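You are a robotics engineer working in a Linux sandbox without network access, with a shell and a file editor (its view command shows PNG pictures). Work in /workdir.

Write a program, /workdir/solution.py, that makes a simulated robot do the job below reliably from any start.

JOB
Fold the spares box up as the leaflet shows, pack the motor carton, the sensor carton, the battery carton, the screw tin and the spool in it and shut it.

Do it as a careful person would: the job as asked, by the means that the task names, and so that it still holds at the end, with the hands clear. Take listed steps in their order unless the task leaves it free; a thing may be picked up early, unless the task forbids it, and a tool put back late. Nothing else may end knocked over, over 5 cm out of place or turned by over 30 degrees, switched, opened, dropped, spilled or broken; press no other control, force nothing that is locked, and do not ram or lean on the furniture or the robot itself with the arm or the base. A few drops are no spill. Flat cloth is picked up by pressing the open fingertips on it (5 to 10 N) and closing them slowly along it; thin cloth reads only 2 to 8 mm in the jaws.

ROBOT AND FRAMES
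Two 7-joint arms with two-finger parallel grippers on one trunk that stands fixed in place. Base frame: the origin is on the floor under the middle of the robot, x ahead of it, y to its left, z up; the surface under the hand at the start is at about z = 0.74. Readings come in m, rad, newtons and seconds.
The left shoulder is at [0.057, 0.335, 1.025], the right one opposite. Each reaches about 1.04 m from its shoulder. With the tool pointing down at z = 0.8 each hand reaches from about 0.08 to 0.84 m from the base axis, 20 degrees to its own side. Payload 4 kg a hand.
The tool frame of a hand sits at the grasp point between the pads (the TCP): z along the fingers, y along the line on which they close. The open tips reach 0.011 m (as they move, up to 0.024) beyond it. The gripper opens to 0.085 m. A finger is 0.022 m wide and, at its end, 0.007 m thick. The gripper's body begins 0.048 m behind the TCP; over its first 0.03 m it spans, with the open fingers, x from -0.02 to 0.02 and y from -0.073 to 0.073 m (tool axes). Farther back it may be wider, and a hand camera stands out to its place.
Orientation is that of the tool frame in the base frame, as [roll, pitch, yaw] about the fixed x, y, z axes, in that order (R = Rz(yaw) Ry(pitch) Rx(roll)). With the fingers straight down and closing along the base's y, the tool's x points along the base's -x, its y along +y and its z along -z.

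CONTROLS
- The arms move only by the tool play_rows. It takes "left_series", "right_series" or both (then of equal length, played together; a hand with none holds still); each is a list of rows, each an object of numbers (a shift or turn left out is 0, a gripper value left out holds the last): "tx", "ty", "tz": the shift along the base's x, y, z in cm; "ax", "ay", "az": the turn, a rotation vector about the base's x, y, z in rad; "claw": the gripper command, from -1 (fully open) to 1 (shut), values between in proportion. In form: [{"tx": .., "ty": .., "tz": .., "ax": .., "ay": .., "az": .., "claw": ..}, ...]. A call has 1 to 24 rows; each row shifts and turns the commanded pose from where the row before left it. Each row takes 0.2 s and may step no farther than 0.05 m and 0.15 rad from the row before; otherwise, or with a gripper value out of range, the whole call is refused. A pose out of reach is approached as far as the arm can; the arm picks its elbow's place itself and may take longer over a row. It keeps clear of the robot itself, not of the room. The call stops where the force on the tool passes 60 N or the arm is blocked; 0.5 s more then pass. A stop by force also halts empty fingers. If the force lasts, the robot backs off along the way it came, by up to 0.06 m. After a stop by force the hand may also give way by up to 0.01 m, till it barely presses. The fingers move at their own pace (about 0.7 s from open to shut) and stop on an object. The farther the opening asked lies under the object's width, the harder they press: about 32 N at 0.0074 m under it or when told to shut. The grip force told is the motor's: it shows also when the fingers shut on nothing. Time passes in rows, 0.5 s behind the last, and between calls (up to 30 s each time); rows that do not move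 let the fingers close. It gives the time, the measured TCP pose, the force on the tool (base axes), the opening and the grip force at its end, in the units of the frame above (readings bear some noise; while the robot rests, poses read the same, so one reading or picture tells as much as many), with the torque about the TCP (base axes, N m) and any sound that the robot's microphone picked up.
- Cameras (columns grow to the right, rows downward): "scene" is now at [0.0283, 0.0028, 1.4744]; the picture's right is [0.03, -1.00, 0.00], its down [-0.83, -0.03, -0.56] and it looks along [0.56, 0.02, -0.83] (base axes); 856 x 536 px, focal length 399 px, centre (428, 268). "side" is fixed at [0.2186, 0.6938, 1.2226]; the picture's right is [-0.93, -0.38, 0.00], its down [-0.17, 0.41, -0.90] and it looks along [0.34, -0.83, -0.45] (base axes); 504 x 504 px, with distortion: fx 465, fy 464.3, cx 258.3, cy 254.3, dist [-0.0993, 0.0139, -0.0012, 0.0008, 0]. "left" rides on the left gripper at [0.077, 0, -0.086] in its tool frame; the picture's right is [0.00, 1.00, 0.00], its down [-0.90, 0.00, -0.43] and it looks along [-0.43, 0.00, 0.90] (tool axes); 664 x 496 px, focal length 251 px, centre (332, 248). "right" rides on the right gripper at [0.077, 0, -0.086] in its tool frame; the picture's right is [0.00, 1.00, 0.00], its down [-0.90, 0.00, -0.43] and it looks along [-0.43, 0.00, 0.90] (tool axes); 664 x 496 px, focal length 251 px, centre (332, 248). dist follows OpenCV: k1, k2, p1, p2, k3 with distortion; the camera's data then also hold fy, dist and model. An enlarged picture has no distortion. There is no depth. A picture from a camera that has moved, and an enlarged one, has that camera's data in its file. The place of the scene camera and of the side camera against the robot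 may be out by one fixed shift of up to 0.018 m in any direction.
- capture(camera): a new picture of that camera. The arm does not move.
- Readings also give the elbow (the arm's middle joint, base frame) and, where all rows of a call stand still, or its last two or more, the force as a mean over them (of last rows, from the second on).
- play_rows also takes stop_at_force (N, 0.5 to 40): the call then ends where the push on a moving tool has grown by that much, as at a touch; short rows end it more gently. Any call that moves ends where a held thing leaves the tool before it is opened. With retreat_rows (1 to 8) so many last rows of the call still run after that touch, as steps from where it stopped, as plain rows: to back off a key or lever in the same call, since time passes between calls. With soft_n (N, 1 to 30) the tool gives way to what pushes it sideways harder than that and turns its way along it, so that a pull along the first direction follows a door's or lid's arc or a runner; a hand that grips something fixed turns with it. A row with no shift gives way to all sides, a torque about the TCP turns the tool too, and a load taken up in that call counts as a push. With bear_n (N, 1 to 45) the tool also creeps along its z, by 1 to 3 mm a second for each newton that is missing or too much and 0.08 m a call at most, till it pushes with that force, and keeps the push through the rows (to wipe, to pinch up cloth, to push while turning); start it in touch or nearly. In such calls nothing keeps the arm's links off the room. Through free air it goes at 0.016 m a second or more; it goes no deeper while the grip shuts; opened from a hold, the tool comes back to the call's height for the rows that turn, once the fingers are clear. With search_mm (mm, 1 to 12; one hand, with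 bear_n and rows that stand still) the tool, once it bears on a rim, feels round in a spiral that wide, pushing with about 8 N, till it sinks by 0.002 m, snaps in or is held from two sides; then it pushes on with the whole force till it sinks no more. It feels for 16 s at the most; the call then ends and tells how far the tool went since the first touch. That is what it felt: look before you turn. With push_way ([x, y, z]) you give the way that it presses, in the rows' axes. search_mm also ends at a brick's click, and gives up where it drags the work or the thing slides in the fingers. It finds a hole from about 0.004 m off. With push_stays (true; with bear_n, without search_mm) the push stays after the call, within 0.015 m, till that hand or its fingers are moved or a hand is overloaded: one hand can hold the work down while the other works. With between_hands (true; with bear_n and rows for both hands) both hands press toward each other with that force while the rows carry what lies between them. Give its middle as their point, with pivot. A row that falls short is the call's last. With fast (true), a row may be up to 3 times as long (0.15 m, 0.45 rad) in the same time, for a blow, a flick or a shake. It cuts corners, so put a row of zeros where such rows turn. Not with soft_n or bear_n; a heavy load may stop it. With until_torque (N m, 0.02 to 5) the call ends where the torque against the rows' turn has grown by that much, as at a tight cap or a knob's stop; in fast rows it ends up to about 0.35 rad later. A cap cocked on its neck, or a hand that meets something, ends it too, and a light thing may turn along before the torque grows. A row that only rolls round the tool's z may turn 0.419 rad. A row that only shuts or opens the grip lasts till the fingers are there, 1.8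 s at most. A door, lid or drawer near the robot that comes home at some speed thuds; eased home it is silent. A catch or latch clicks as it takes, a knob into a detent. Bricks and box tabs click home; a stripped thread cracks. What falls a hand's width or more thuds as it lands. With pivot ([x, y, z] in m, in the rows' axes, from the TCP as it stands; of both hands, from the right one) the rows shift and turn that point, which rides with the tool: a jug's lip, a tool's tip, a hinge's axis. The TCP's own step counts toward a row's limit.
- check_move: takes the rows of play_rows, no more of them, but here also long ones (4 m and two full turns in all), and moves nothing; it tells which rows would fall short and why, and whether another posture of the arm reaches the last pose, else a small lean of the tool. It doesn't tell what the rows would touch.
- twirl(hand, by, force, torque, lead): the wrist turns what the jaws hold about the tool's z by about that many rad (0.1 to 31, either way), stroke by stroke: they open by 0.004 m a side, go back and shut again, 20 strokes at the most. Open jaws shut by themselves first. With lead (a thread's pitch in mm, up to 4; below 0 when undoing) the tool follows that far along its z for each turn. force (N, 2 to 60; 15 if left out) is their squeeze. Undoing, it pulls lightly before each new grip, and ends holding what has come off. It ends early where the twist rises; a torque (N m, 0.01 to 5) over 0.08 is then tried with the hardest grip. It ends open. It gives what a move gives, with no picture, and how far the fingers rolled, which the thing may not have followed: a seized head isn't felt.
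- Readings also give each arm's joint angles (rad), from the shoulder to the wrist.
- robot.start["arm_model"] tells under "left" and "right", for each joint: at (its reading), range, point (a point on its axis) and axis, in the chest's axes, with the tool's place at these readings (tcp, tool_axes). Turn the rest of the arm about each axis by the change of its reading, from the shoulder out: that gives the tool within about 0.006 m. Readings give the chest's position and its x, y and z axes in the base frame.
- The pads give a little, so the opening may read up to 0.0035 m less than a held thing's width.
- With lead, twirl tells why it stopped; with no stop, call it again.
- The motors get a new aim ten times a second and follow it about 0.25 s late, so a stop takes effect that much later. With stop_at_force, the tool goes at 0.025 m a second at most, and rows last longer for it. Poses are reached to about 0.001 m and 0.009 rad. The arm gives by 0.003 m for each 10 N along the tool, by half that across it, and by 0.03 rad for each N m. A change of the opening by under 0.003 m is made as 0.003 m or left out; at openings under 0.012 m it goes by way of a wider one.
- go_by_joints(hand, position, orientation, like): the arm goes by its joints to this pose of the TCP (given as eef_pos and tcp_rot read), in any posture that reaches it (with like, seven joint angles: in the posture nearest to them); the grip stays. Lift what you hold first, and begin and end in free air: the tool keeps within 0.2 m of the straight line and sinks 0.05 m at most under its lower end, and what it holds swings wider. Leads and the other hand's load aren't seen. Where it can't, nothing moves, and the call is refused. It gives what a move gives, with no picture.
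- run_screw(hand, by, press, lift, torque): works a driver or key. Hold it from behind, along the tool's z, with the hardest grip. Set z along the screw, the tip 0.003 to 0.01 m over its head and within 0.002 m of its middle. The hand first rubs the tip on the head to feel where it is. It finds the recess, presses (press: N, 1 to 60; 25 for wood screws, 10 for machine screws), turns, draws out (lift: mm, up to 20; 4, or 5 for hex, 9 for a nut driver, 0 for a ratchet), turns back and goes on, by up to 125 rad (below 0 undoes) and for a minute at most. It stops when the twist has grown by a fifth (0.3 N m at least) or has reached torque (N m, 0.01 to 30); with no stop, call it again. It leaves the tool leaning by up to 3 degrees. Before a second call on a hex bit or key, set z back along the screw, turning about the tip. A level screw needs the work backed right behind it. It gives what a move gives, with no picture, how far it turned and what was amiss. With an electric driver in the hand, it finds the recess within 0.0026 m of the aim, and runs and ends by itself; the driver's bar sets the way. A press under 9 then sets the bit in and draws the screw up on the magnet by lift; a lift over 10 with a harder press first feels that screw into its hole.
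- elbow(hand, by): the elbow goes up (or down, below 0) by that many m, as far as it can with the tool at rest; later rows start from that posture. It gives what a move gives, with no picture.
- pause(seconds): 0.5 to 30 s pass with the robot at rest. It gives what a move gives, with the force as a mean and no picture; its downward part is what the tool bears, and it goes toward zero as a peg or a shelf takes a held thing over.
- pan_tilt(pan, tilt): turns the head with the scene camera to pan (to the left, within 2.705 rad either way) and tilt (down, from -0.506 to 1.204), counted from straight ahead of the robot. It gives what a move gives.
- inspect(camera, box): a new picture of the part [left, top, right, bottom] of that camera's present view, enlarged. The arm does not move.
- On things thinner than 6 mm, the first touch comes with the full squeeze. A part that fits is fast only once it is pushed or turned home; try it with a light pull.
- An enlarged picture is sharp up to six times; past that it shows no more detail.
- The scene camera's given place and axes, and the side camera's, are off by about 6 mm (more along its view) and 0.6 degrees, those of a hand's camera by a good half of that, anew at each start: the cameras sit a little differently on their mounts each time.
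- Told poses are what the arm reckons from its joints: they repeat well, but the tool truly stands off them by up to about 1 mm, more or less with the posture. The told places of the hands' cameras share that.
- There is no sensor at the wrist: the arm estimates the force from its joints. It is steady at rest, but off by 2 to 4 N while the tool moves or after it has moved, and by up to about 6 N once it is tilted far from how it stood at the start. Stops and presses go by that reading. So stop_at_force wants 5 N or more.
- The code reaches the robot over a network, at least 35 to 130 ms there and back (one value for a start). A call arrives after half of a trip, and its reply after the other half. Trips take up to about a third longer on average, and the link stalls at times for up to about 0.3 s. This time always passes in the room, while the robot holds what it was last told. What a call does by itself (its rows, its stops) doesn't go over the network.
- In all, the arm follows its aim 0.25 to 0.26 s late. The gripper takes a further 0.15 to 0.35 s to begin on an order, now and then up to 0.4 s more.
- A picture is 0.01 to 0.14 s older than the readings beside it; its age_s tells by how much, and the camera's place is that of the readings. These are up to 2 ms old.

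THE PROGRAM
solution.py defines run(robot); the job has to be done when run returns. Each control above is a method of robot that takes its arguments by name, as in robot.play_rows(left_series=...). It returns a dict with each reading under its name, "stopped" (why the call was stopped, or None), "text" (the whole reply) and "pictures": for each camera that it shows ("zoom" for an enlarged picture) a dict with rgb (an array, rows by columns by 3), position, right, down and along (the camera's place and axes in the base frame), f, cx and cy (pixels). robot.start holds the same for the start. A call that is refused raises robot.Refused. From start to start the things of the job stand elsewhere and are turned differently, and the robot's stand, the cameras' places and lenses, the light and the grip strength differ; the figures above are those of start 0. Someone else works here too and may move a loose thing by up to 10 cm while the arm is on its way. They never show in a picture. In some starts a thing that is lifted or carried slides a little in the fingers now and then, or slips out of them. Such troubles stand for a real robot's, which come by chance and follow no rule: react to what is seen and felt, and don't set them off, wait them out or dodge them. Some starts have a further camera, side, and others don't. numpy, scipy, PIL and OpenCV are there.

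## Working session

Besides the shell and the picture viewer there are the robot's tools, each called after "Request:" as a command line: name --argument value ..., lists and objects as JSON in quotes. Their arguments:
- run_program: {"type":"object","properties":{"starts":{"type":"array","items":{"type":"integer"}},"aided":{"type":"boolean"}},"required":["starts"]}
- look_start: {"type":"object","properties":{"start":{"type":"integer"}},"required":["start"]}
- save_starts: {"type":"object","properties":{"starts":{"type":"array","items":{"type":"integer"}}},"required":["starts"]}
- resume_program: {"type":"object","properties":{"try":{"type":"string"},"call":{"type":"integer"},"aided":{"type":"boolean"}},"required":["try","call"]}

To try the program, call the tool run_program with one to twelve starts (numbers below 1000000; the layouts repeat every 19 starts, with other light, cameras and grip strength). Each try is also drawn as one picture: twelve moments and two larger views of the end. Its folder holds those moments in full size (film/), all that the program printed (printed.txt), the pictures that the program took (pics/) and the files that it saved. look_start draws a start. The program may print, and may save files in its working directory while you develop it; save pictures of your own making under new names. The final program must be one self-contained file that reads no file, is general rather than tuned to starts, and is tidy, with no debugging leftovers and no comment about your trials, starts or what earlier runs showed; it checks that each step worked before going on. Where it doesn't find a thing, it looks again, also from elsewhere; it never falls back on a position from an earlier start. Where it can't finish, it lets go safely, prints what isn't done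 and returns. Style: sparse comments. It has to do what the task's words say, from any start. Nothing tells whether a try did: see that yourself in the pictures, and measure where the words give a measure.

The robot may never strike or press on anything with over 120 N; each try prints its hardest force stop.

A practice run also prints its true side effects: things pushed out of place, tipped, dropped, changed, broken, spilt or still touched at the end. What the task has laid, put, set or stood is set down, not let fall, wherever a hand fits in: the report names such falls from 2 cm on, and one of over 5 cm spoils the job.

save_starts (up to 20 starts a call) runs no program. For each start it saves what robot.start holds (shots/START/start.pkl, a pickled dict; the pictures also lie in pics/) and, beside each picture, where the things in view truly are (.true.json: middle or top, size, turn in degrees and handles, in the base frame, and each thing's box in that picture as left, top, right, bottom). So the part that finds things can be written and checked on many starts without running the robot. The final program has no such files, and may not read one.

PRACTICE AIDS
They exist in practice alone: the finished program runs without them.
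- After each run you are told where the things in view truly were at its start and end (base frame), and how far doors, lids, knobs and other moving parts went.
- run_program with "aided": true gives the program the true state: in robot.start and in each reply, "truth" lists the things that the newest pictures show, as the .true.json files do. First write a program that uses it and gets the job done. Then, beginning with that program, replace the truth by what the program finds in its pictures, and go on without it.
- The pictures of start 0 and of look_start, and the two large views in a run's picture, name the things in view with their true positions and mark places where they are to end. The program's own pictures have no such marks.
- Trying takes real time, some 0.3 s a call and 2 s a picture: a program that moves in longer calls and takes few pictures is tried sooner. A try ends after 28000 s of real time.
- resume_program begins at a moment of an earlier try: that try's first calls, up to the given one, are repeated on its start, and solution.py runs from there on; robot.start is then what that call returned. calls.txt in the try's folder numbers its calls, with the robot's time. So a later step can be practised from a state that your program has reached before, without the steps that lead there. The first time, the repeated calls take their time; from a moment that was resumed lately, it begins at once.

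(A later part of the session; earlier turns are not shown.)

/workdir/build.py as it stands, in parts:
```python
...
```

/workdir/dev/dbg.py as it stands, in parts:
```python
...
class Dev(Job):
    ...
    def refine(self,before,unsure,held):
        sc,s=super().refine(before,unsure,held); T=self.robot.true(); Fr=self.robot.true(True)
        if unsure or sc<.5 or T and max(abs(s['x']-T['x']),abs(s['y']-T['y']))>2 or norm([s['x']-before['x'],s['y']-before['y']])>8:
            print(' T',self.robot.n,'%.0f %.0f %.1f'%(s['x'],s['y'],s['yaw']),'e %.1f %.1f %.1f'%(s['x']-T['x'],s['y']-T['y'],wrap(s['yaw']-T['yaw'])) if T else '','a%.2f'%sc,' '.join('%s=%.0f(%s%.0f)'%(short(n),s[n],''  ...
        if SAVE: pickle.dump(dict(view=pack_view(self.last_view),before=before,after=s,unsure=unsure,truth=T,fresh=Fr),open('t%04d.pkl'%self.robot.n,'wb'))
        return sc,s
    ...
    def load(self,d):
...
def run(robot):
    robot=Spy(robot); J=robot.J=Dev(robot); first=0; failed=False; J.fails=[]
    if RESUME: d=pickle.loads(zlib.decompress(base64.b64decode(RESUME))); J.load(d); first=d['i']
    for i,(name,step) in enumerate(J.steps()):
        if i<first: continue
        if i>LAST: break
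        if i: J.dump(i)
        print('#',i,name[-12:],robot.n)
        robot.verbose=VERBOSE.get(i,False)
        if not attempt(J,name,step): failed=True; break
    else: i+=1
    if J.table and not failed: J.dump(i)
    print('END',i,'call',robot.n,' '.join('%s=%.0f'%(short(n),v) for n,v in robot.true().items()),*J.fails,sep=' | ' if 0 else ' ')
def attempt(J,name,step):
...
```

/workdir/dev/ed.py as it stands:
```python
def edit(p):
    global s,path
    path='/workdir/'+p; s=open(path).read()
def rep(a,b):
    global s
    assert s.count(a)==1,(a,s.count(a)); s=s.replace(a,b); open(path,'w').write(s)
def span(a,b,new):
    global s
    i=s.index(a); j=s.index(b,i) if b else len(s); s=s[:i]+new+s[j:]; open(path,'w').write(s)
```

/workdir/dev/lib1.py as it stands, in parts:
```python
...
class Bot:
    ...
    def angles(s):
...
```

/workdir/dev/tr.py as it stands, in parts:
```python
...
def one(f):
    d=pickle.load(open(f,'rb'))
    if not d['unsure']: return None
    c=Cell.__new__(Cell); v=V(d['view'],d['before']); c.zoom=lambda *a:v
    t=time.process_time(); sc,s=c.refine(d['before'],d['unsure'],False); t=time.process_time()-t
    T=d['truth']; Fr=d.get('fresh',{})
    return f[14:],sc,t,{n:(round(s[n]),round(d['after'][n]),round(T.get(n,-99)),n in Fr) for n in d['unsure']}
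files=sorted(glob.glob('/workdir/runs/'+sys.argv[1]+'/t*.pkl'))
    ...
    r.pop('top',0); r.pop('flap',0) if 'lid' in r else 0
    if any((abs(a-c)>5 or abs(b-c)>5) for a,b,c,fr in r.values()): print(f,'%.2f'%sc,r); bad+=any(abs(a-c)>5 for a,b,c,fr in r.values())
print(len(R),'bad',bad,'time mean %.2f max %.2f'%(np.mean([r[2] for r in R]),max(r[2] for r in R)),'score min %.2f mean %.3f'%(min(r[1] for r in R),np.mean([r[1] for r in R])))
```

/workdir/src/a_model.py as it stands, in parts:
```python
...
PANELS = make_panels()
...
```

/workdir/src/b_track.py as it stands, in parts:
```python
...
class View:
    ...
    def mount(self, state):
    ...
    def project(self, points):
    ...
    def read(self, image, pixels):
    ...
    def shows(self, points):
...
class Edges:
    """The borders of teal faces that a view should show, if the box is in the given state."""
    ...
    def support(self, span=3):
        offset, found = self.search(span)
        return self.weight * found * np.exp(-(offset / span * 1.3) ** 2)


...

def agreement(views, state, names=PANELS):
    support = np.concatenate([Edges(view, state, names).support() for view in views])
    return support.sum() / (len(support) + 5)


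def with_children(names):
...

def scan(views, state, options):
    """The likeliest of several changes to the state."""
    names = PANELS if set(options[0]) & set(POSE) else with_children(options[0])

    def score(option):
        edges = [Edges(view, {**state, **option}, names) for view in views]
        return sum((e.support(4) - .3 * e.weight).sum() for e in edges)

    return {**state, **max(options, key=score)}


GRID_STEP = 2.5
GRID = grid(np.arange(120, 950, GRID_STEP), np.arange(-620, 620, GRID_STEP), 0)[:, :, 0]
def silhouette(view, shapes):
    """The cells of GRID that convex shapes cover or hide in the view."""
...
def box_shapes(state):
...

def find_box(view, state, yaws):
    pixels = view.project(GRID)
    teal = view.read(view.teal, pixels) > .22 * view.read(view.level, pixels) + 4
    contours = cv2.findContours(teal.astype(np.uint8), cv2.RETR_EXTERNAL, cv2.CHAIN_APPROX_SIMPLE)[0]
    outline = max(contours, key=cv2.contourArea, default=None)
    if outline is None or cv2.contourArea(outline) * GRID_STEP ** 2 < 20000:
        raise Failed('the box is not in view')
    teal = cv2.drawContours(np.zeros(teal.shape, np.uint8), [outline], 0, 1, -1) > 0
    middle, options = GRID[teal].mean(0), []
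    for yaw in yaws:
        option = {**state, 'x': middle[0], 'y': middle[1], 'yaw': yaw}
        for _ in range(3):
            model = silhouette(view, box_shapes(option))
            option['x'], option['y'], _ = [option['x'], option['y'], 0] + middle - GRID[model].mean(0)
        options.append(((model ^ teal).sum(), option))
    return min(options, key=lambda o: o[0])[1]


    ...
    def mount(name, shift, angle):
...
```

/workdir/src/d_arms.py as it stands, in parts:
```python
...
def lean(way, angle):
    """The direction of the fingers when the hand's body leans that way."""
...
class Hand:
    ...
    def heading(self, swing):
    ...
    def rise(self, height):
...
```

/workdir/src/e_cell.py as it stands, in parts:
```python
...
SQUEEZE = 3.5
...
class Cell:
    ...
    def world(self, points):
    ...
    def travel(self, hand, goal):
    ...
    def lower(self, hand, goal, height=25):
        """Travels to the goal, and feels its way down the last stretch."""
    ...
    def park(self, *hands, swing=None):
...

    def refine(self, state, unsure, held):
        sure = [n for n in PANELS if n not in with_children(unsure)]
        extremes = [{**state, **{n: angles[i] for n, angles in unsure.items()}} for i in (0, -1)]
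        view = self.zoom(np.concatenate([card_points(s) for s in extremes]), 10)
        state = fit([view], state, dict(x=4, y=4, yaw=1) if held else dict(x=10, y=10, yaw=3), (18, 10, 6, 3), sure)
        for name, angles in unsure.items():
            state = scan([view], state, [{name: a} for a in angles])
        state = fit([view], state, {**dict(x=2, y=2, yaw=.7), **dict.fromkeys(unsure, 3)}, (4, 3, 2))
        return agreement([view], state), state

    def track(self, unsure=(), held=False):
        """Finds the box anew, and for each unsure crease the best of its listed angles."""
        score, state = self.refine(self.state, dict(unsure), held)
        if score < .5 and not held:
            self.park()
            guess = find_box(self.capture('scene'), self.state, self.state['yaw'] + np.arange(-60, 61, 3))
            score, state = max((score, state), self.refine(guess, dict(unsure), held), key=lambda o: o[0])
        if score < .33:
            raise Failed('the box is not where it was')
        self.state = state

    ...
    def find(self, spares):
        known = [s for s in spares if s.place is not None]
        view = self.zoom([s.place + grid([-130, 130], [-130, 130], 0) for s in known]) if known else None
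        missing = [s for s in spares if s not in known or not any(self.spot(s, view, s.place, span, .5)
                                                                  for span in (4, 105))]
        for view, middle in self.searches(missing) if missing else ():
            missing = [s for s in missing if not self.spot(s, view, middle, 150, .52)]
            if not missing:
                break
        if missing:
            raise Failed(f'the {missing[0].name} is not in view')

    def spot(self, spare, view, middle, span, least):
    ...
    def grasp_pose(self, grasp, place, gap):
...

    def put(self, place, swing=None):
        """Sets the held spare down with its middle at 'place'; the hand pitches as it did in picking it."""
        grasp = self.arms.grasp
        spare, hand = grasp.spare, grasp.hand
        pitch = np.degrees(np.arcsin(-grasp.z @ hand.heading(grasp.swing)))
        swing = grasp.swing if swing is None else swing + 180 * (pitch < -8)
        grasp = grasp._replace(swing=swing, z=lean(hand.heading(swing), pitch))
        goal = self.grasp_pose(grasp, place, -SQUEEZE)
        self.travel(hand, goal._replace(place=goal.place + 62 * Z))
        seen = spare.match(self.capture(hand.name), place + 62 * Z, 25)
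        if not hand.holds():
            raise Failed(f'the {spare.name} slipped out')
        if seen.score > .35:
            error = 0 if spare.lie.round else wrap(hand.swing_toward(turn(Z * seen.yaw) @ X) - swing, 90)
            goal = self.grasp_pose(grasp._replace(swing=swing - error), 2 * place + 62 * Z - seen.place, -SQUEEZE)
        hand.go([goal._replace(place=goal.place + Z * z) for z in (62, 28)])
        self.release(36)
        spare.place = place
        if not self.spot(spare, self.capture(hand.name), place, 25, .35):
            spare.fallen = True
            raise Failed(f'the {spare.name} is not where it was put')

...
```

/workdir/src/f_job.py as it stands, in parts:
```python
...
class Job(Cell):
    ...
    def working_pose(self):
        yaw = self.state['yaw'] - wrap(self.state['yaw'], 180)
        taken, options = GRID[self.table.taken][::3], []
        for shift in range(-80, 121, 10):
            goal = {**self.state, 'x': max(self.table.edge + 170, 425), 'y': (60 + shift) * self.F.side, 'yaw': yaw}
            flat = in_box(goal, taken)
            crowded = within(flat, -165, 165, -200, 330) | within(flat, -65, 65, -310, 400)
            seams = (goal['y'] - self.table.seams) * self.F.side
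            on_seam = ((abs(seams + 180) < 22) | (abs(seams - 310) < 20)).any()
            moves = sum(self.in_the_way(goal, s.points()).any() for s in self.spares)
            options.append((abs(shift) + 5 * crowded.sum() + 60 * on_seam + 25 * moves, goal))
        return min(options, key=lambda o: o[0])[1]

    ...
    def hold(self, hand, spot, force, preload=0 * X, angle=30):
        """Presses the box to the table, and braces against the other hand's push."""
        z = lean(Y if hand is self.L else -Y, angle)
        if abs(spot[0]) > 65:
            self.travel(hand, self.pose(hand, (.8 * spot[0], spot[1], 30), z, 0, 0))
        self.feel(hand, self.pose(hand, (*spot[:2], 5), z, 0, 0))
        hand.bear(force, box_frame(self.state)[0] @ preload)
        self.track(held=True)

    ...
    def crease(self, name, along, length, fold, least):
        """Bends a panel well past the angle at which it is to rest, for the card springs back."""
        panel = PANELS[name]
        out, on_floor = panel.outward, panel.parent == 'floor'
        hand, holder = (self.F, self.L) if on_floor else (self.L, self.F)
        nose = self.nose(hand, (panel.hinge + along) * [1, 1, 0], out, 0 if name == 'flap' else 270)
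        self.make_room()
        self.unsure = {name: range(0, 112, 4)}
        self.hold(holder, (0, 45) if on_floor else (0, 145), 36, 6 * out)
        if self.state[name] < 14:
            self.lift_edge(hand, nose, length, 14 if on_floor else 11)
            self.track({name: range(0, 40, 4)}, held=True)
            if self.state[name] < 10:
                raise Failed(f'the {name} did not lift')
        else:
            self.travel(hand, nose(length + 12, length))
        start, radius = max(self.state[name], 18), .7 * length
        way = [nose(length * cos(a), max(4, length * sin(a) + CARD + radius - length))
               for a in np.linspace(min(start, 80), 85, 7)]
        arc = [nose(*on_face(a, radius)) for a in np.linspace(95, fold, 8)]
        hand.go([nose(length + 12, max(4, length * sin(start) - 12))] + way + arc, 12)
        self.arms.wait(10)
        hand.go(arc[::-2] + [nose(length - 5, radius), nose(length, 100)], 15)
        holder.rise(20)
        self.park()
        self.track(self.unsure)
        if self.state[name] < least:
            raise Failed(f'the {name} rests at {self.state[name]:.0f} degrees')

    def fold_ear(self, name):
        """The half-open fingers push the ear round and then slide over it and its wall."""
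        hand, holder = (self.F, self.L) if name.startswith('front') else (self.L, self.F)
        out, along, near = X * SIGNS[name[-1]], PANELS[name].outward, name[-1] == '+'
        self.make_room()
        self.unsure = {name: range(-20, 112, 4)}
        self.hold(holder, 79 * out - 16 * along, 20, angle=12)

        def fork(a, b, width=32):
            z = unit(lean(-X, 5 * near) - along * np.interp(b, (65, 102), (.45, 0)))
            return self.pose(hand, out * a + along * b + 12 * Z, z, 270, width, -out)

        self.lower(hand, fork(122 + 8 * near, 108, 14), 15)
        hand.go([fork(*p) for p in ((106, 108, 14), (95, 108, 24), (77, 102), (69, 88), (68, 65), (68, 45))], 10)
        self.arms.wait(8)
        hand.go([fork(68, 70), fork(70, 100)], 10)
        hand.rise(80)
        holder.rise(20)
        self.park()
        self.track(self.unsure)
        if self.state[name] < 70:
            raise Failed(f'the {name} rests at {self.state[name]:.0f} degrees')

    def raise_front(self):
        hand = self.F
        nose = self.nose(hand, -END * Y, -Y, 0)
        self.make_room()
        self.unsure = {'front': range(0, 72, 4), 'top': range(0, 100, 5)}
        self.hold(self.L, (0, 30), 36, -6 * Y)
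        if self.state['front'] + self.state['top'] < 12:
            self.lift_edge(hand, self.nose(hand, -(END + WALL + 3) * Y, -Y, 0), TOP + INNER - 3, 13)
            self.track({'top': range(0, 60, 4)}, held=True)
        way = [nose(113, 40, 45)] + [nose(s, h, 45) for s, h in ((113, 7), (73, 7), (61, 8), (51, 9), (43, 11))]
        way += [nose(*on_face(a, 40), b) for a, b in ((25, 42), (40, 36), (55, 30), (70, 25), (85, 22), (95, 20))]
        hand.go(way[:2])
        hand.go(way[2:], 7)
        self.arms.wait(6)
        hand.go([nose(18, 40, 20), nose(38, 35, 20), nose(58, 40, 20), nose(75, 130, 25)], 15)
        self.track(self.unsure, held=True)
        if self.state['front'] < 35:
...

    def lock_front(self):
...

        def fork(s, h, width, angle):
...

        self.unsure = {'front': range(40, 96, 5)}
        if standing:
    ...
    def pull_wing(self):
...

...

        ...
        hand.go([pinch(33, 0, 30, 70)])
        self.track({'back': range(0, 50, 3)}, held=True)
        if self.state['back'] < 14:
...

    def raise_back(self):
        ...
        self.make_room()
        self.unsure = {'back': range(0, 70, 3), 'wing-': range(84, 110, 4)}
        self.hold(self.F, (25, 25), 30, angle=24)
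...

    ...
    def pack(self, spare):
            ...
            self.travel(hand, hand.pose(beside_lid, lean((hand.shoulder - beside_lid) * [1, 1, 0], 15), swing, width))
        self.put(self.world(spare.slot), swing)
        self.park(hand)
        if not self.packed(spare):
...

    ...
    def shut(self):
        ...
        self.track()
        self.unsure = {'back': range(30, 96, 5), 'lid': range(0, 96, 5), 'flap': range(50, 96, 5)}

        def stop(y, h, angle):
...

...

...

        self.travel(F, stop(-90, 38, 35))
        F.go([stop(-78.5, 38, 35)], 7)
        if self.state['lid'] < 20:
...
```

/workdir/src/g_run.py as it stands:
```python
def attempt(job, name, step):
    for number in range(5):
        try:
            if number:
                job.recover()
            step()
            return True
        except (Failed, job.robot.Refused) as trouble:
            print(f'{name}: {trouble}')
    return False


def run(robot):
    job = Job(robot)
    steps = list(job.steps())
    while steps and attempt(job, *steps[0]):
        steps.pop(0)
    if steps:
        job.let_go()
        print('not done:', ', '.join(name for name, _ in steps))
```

```bash
cd /workdir && python3 - <<'E'
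import pickle,glob,numpy as np
for f in sorted(glob.glob('runs/055_start14/state*.pkl')):
    d=pickle.load(open(f,'rb'))
    print(f[-6:-4],d['n'],round(d['state']['x']),round(d['state']['y']),[(k[:8],(np.array(t.get('centre',t.get('top',[0])))*1000).round().astype(int).tolist(),round(t.get('yaw',0))) for k,t in d['truth'].items() if not k.startswith('spares') and not any(w in k for w in('carton','tin','spool'))])
print([(k,t) for k,t in d['truth'].items() if not k.startswith('spares') and not any(w in k for w in('carton','tin','spool'))])
print(d['extra']['goal']['x'],d['extra']['goal']['y'],d['table']['seams'])
E
ls runs/055_start14 | head -20; ls runs/055_start14/film
```

```text
01 38 399 108 [('alcohol ', [403, -258, 786], -90), ('contact ', [525, -258, 790], -90), ('glue rem', [465, -258, 777], -90), ('flux bot', [342, -258, 772], -90), ('cleaning', [370, -450, 754], -90), ('blue clo', [558, -449, 750], 0), ('lens flu', [285, -258, 781], -90)]
02 129 430 20 [('alcohol ', [403, -258, 786], -90), ('contact ', [525, -258, 790], -90), ('glue rem', [465, -258, 777], -90), ('flux bot', [342, -258, 772], -90), ('cleaning', [370, -450, 754], -90), ('blue clo', [558, -449, 750], 0), ('lens flu', [285, -258, 781], -90), ('leaflet', [818, 97, 873], -93)]
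03 148 433 18 [('alcohol ', [403, -258, 786], -90), ('contact ', [525, -258, 790], -90), ('glue rem', [465, -258, 777], -90), ('flux bot', [342, -258, 772], -90), ('cleaning', [370, -450, 754], -90), ('blue clo', [558, -449, 750], 0), ('lens flu', [285, -258, 781], -90), ('leaflet', [818, 97, 873], -93)]
04 166 434 17 [('alcohol ', [403, -258, 786], -90), ('contact ', [525, -258, 790], -90), ('glue rem', [465, -258, 777], -90), ('flux bot', [342, -258, 772], -90), ('cleaning', [370, -450, 754], -90), ('blue clo', [558, -449, 750], 0), ('lens flu', [285, -258, 781], -90), ('leaflet', [818, 97, 873], -93)]
05 182 435 17 [('alcohol ', [403, -258, 786], -90), ('contact ', [525, -258, 790], -90), ('glue rem', [465, -258, 777], -90), ('flux bot', [342, -258, 772], -90), ('cleaning', [370, -450, 754], -90), ('blue clo', [558, -449, 750], 0), ('lens flu', [285, -258, 781], -90), ('leaflet', [818, 97, 873], -93)]
06 198 434 16 [('alcohol ', [403, -258, 786], -90), ('contact ', [525, -258, 790], -90), ('glue rem', [465, -258, 777], -90), ('flux bot', [342, -258, 772], -90), ('cleaning', [370, -450, 754], -90), ('blue clo', [558, -449, 750], 0), ('lens flu', [285, -258, 781], -90), ('leaflet', [818, 97, 873], -93)]
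07 216 436 17 [('alcohol ', [403, -258, 786], -90), ('contact ', [525, -258, 790], -90), ('glue rem', [465, -258, 777], -90), ('flux bot', [342, -258, 772], -90), ('cleaning', [370, -450, 754], -90), ('blue clo', [558, -449, 750], 0), ('lens flu', [285, -258, 781], -90), ('leaflet', [818, 97, 873], -93)]
08 243 423 21 [('alcohol ', [403, -258, 786], -90), ('contact ', [525, -258, 790], -90), ('glue rem', [465, -258, 777], -90), ('flux bot', [342, -258, 772], -90), ('cleaning', [370, -450, 754], -90), ('blue clo', [558, -449, 750], 0), ('lens flu', [285, -258, 781], -90), ('leaflet', [818, 97, 873], -93)]
09 261 425 16 [('alcohol ', [403, -258, 786], -90), ('contact ', [525, -258, 790], -90), ('glue rem', [465, -258, 777], -90), ('flux bot', [342, -258, 772], -90), ('cleaning', [370, -450, 754], -90), ('blue clo', [558, -449, 750], 0), ('lens flu', [285, -258, 781], -90), ('leaflet', [818, 97, 873], -93)]
10 287 428 14 [('alcohol ', [392, -267, 786], -80), ('contact ', [525, -258, 790], -90), ('glue rem', [465, -258, 777], -90), ('flux bot', [342, -258, 772], -90), ('cleaning', [370, -450, 754], -90), ('blue clo', [558, -449, 750], 0), ('lens flu', [285, -258, 781], -90), ('leaflet', [818, 97, 873], -93)]
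11 305 430 20 [('alcohol ', [392, -267, 786], -80), ('contact ', [525, -258, 790], -90), ('glue rem', [465, -258, 777], -90), ('flux bot', [342, -258, 772], -90), ('cleaning', [370, -450, 754], -90), ('blue clo', [558, -449, 750], 0), ('lens flu', [285, -258, 781], -90), ('leaflet', [818, 97, 873], -93)]
12 324 426 20 [('alcohol ', [392, -267, 786], -80), ('contact ', [525, -258, 790], -90), ('glue rem', [465, -258, 777], -90), ('flux bot', [342, -258, 772], -90), ('cleaning', [370, -450, 754], -90), ('blue clo', [558, -449, 750], 0), ('lens flu', [285, -258, 781], -90), ('leaflet', [818, 97, 873], -93)]
13 342 431 23 [('alcohol ', [392, -267, 786], -80), ('contact ', [525, -258, 790], -90), ('glue rem', [465, -258, 777], -90), ('flux bot', [342, -258, 772], -90), ('cleaning', [370, -450, 754], -90), ('blue clo', [558, -449, 750], 0), ('lens flu', [285, -258, 781], -90), ('leaflet', [818, 97, 873], -93)]
14 367 433 24 [('alcohol ', [392, -267, 786], -80), ('contact ', [525, -258, 790], -90), ('glue rem', [465, -258, 777], -90), ('flux bot', [342, -258, 772], -90), ('cleaning', [370, -450, 754], -90), ('blue clo', [558, -449, 750], 0), ('lens flu', [285, -258, 781], -90), ('leaflet', [818, 97, 873], -93)]
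15 399 433 24 [('alcohol ', [392, -267, 786], -80), ('contact ', [525, -258, 790], -90), ('glue rem', [465, -258, 777], -90), ('flux bot', [342, -258, 772], -90), ('cleaning', [370, -450, 754], -90), ('blue clo', [558, -449, 750], 0), ('lens flu', [285, -258, 781], -90), ('leaflet', [818, 97, 873], -93)]
16 419 433 24 [('alcohol ', [392, -267, 786], -80), ('contact ', [525, -258, 790], -90), ('glue rem', [465, -258, 777], -90), ('flux bot', [342, -258, 772], -90), ('cleaning', [370, -450, 754], -90), ('blue clo', [558, -449, 750], 0), ('lens flu', [285, -258, 781], -90), ('leaflet', [818, 97, 873], -93)]
17 438 433 24 [('alcohol ', [392, -267, 786], -80), ('contact ', [525, -258, 790], -90), ('glue rem', [465, -258, 777], -90), ('flux bot', [342, -258, 772], -90), ('cleaning', [370, -450, 754], -90), ('blue clo', [558, -449, 750], 0), ('lens flu', [285, -258, 781], -90), ('leaflet', [818, 97, 873], -93)]
18 458 433 24 [('alcohol ', [392, -267, 786], -80), ('contact ', [525, -258, 790], -90), ('glue rem', [465, -258, 777], -90), ('flux bot', [342, -258, 772], -90), ('cleaning', [370, -450, 754], -90), ('blue clo', [558, -449, 750], 0), ('lens flu', [285, -258, 781], -90), ('leaflet', [818, 97, 873], -93)]
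19 477 433 24 [('alcohol ', [392, -267, 786], -80), ('contact ', [525, -258, 790], -90), ('glue rem', [465, -258, 777], -90), ('flux bot', [342, -258, 772], -90), ('cleaning', [370, -450, 754], -90), ('blue clo', [558, -449, 750], 0), ('lens flu', [285, -258, 781], -90), ('leaflet', [818, 97, 873], -93)]
20 479 433 24 [('alcohol ', [392, -267, 786], -80), ('contact ', [525, -258, 790], -90), ('glue rem', [465, -258, 777], -90), ('flux bot', [342, -258, 772], -90), ('cleaning', [370, -450, 754], -90), ('blue clo', [558, -449, 750], 0), ('lens flu', [285, -258, 781], -90), ('leaflet', [818, 97, 873], -93)]
21 505 434 19 [('alcohol ', [392, -267, 786], -80), ('contact ', [525, -258, 790], -90), ('glue rem', [465, -258, 777], -90), ('flux bot', [342, -258, 772], -90), ('cleaning', [370, -450, 754], -90), ('blue clo', [558, -449, 750], 0), ('lens flu', [285, -258, 781], -90), ('leaflet', [818, 97, 873], -93), ('main con', [525, 647, 746], -90), ('motor dr', [587, 660, 750], -90)]
[('alcohol bottle', {'name': 'alcohol bottle', 'centre': [0.392, -0.267, 0.786], 'size': [0.034, 0.034, 0.092], 'yaw': -80.0, 'tilt': 0, 'foot_top_z': [0.74, 0.832]}), ('contact cleaner bottle', {'name': 'contact cleaner bottle', 'centre': [0.525, -0.258, 0.79], 'size': [0.03, 0.03, 0.1], 'yaw': -90.0, 'tilt': 0, 'foot_top_z': [0.74, 0.84]}), ('glue remover bottle', {'name': 'glue remover bottle', 'centre': [0.465, -0.258, 0.777], 'size': [0.024, 0.024, 0.074], 'yaw': -90.0, 'tilt': 0, 'foot_top_z': [0.74, 0.814]}), ('flux bottle', {'name': 'flux bottle', 'centre': [0.342, -0.258, 0.772], 'size': [0.022, 0.022, 0.064], 'yaw': -90.0, 'tilt': 0, 'foot_top_z': [0.74, 0.804]}), ('cleaning caddy', {'name': 'cleaning caddy', 'centre': [0.37, -0.45, 0.754], 'size': [0.258, 0.204, 0.028], 'yaw': -90.0, 'tilt':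 0, 'foot_top_z': [0.74, 0.768]}), ('blue cloth', {'name': 'blue cloth', 'centre': [0.558, -0.449, 0.75], 'corners': [[0.496, -0.311, 0.741], [0.496, -0.597, 0.741], [0.639, -0.588, 0.741], [0.61, -0.297, 0.743]], 'top_z': 0.772, 'own_corners': [[0.496, -0.311, 0.741], [0.496, -0.597, 0.741], [0.639, -0.588, 0.741], [0.61, -0.297, 0.743]], 'lies_open': 0.45}), ('lens fluid bottle', {'name': 'lens fluid bottle', 'centre': [0.285, -0.258, 0.781], 'size': [0.026, 0.026, 0.082], 'yaw': -90.0, 'tilt': 0, 'foot_top_z': [0.74, 0.822]}), ('leaflet', {'name': 'leaflet', 'centre': [0.818, 0.097, 0.873], 'size': [0.42, 0.193, 0.265], 'yaw': -93.0, 'tilt': 0, 'foot_top_z': [0.74, 1.005]}), ('main controller module', {'name': 'main controller module', 'centre': [0.525, 0.647, 0.746], 'size': [0.056, 0.028, 0.013], 'yaw': -90.0, 'tilt': 0, 'foot_top_z': [0.74, 0.753]}), ('motor driver module', {'name': 'motor driver module', 'centre': [0.587, 0.66, 0.75], 'size': [0.022, 0.024, 0.02], 'yaw': -90.0, 'tilt': 0, 'foot_top_z': [0.74, 0.76]})]
425 20 [380.  382.5 385.  387.5 390.  392.5]
calls.txt
film
film.png
pics
printed.txt
s0381.pkl
solution.py
state01.pkl
state02.pkl
state03.pkl
state04.pkl
state05.pkl
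state06.pkl
state07.pkl
state08.pkl
state09.pkl
state10.pkl
state11.pkl
state12.pkl
state13.pkl
00_0s.png
01_49s.png
02_85s.png
03_123s.png
04_174s.png
05_232s.png
06_338s.png
07_470s.png
08_654s.png
09_776s.png
10_906s.png
11_980s.png
```

```bash
cd /workdir && python3 - <<'E'
exec(open('/workdir/dev/ed.py').read())
edit('src/b_track.py')
span("def scan(views","GRID_STEP = 2.5","")
rep('''        return self.weight * found * np.exp(-(offset / span * 1.3) ** 2)
''','''        return found * np.exp(-(offset / span * 1.3) ** 2)
''')
rep('''def agreement(views, state, names=PANELS):
    support = np.concatenate([Edges(view, state, names).support() for view in views])
    return support.sum() / (len(support) + 5)
''','''def agreement(views, state):
    edges = [Edges(view, state) for view in views]
    return sum(e.support() @ e.weight for e in edges) / (sum(len(e.weight) for e in edges) + 5)
''')
rep('''def find_box(view, state, yaws):
    pixels = view.project(GRID)
    teal = view.read(view.teal, pixels) > .22 * view.read(view.level, pixels) + 4
''','''def teal_cells(view):
    pixels = view.project(GRID)
    return view.read(view.teal, pixels) > .22 * view.read(view.level, pixels) + 4


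def scan(view, state, crease, low, high):
    """The state with the likeliest angle for a crease."""
    teal, shown = teal_cells(view.mount(state)), view.shows(GRID)

    def score(option):
        wrong = (silhouette(view, box_shapes(option)) ^ teal) & shown
        return (Edges(view, option).support(4) - .3).sum() - .06 * wrong.sum()

    return max(({**state, crease: angle} for angle in range(low, high + 1)), key=score)


def find_box(view, state, yaws):
    teal = teal_cells(view)
''')
edit('src/e_cell.py')
rep('''        extremes = [{**state, **{n: angles[i] for n, angles in unsure.items()}} for i in (0, -1)]''','''        extremes = [{**state, **{n: limits[i] for n, limits in unsure.items()}} for i in (0, 1)]''')
rep('''        for name, angles in unsure.items():
            state = scan([view], state, [{name: a} for a in angles])
''','''        for name, limits in unsure.items():
            state = scan(view, state, name, *limits)
''')
rep('and for each unsure crease the best of its listed angles.','and the angle of each unsure crease within its limits.')
edit('src/f_job.py')
rep("range(-80, 121, 10)","range(-160, 161, 10)")
rep("        self.unsure = {name: range(0, 112, 4)}\n","        ears = with_children([name])[1:]\n        self.unsure = {name: (0, 110), **dict.fromkeys(ears, (-16, 0))}\n")
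rep("{name: range(0, 40, 4)}","{name: (0, 36)}")
rep("""        holder.rise(20)
        self.park()
        self.track(self.unsure)
        if self.state[name] < least:""","""        self.state.update(dict.fromkeys(ears, -6))
        holder.rise(20)
        self.park()
        self.track(self.unsure)
        if self.state[name] < least:""")
rep("{name: range(-20, 112, 4)}","{name: (-20, 110), PANELS[name].parent: (76, 92)}")
rep("{'front': range(0, 72, 4), 'top': range(0, 100, 5)}","{'front': (0, 70), 'top': (0, 95)}")
rep("{'top': range(0, 60, 4)}","{'top': (0, 56)}")
rep("{'front': range(40, 96, 5)}","{'front': (40, 95)}")
rep("{'back': range(0, 50, 3)}","{'back': (0, 48)}")
rep("{'back': range(0, 70, 3), 'wing-': range(84, 110, 4)}","{'back': (0, 70), 'wing-': (84, 108)}")
rep("{'back': range(30, 96, 5), 'lid': range(0, 96, 5), 'flap': range(50, 96, 5)}","{'back': (30, 92), 'lid': (0, 95), 'flap': (50, 92)}")
rep("{name: (-20, 110), PANELS[name].parent: (76, 92)}","{PANELS[name].parent: (76, 92), name: (-20, 110)}")
edit('dev/tr.py')
rep("c.refine(d['before'],d['unsure'],False)","c.refine(d['before'],U,False)")
rep("    c=Cell","""    U={n:(a[0],a[-1]) for n,a in d['unsure'].items()}; n=list(U)[0]
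    if 'ear' in n: U={PANELS[n].parent:(76,92),**U}
    if n[:4]=='side' and U[n][1]>60 and len(U)==1: ears=with_children([n])[1:]; U.update(dict.fromkeys(ears,(-16,0))); d['before'].update(dict.fromkeys(ears,-6))
    c=Cell""")
rep("for n in d['unsure']}","for n in U}")
rep("(abs(a-c)>5 or abs(b-c)>5)","abs(a-c)>4")
E
time OMP_NUM_THREADS=1 python3 dev/tr.py '05[35]*'
```

```text
172 bad 0 time mean 1.09 max 2.07 score min 0.41 mean 0.737
real	1m37.948s
user	3m8.256s
sys	0m1.390s
```

```bash
cd /workdir && python3 - <<'E'
exec(open('/workdir/dev/ed.py').read())
edit('src/e_cell.py')
rep("""not any(self.spot(s, view, s.place, span, .5)
                                                                  for span in (4, 105))]""","""not (self.spot(s, view, s.place, 4, .45)
                                                               or self.spot(s, view, s.place, 105, .5))]""")
span("    def put(self, place","        seen = spare.match",'''    def carry(self, place, swing=None):
        """Brings the held spare over a place; the hand pitches as it did in picking it."""
        grasp = self.arms.grasp
        pitch = np.degrees(np.arcsin(-grasp.z @ grasp.hand.heading(grasp.swing)))
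        swing = grasp.swing if swing is None else swing + 180 * (pitch < -8)
        grasp = grasp._replace(swing=swing, z=lean(grasp.hand.heading(swing), pitch))
        self.travel(grasp.hand, self.grasp_pose(grasp, place + 62 * Z, -SQUEEZE))
        return grasp

    def put(self, place, swing=None):
        grasp = self.carry(place, swing)
        spare, hand, _, swing, *_ = grasp
        goal = self.grasp_pose(grasp, place, -SQUEEZE)
''')
edit('src/f_job.py')
rep("""        self.put(self.world(spare.slot), swing)
""","""        self.carry(self.world(spare.slot), swing)
        self.track(held=True)
        self.put(self.world(spare.slot), swing)
""")
rep("""        self.travel(F, stop(-90, 38, 35))
        F.go""","""        self.lower(F, stop(-90, 38, 35))
        self.track(held=True)
        F.go""")
E
sed -i 's/held=False/still=False/; s/held=True/still=True/g; s/unsure, held)/unsure, still)/; s/(unsure), held)/(unsure), still)/g; s/ if held else / if still else /; s/and not held:/and not still:/' src/e_cell.py src/f_job.py && sed -i 's/still/near/g' src/e_cell.py src/f_job.py && grep -n "near\b" src/e_cell.py src/f_job.py
```

```text
src/e_cell.py:43:        near = norm(goal.place - hand.aim.place) < 20 and norm(difference(hand.aim, goal)[1]) < 5
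src/e_cell.py:44:        hand.go([goal] if near else self.route(hand, goal), 48)
src/e_cell.py:135:    def refine(self, state, unsure, near):
src/e_cell.py:139:        state = fit([view], state, dict(x=4, y=4, yaw=1) if near else dict(x=10, y=10, yaw=3), (18, 10, 6, 3), sure)
src/e_cell.py:145:    def track(self, unsure=(), near=False):
src/e_cell.py:147:        score, state = self.refine(self.state, dict(unsure), near)
src/e_cell.py:148:        if score < .5 and not near:
src/e_cell.py:151:            score, state = max((score, state), self.refine(guess, dict(unsure), near), key=lambda o: o[0])
src/f_job.py:74:        """Slides the box square in front of the robot, and sets aside the spares that lie too near."""
src/f_job.py:101:        self.track(near=True)
src/f_job.py:129:            self.track({name: (0, 36)}, near=True)
src/f_job.py:151:        out, along, near = X * SIGNS[name[-1]], PANELS[name].outward, name[-1] == '+'
src/f_job.py:157:            z = unit(lean(-X, 5 * near) - along * np.interp(b, (65, 102), (.45, 0)))
src/f_job.py:160:        self.lower(hand, fork(122 + 8 * near, 108, 14), 15)
src/f_job.py:179:            self.track({'top': (0, 56)}, near=True)
src/f_job.py:186:        self.track(self.unsure, near=True)
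src/f_job.py:255:        self.track({'back': (0, 48)}, near=True)
src/f_job.py:302:        self.track(near=True)
src/f_job.py:337:        self.track(near=True)
src/f_job.py:368:        for s, where in zip('-+', ('far', 'near')):
src/f_job.py:371:            for s, where in zip('-+', ('far', 'near')):
src/f_job.py:376:        for s, where in zip('+-', ('near', 'far')):
```

```bash
cd /workdir && sed -i 's/near=True/at_work=True/g' src/f_job.py && sed -i '135,152s/\bnear\b/at_work/g' src/e_cell.py && sed -i 's/if unsure or sc<.5 or T/if sc<.55 or any(abs(s[n]-T.get(n,s[n]))>4 for n in unsure if n not in("top","flap")) or T/; s/ if unsure or sc/ if sc/' dev/dbg.py && sed -i "s/        print('#',i,name\[-12:\],robot.n)/        marks.append('%d:%d'%(i,robot.n)); VERBOSE and print('#',i,name[-12:],robot.n)/; s/first=0; failed=False;/first=0; marks=[]; failed=False;/; s/    print('END',i/    print(*marks); print('END',i/; s/,\*J.fails,sep=' | ' if 0 else ' ')/)/" dev/dbg.py && sed -n 135,156p src/e_cell.py && python3 build.py tries=3
```

```text
    def refine(self, state, unsure, at_work):
        sure = [n for n in PANELS if n not in with_children(unsure)]
        extremes = [{**state, **{n: limits[i] for n, limits in unsure.items()}} for i in (0, 1)]
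        view = self.zoom(np.concatenate([card_points(s) for s in extremes]), 10)
        state = fit([view], state, dict(x=4, y=4, yaw=1) if at_work else dict(x=10, y=10, yaw=3), (18, 10, 6, 3), sure)
        for name, limits in unsure.items():
            state = scan(view, state, name, *limits)
        state = fit([view], state, {**dict(x=2, y=2, yaw=.7), **dict.fromkeys(unsure, 3)}, (4, 3, 2))
        return agreement([view], state), state

    def track(self, unsure=(), at_work=False):
        """Finds the box anew, and the angle of each unsure crease within its limits."""
        score, state = self.refine(self.state, dict(unsure), at_work)
        if score < .5 and not at_work:
            self.park()
            guess = find_box(self.capture('scene'), self.state, self.state['yaw'] + np.arange(-60, 61, 3))
            score, state = max((score, state), self.refine(guess, dict(unsure), at_work), key=lambda o: o[0])
        if score < .33:
            raise Failed('the box is not where it was')
        self.state = state

    def look_down(self, middle):
```

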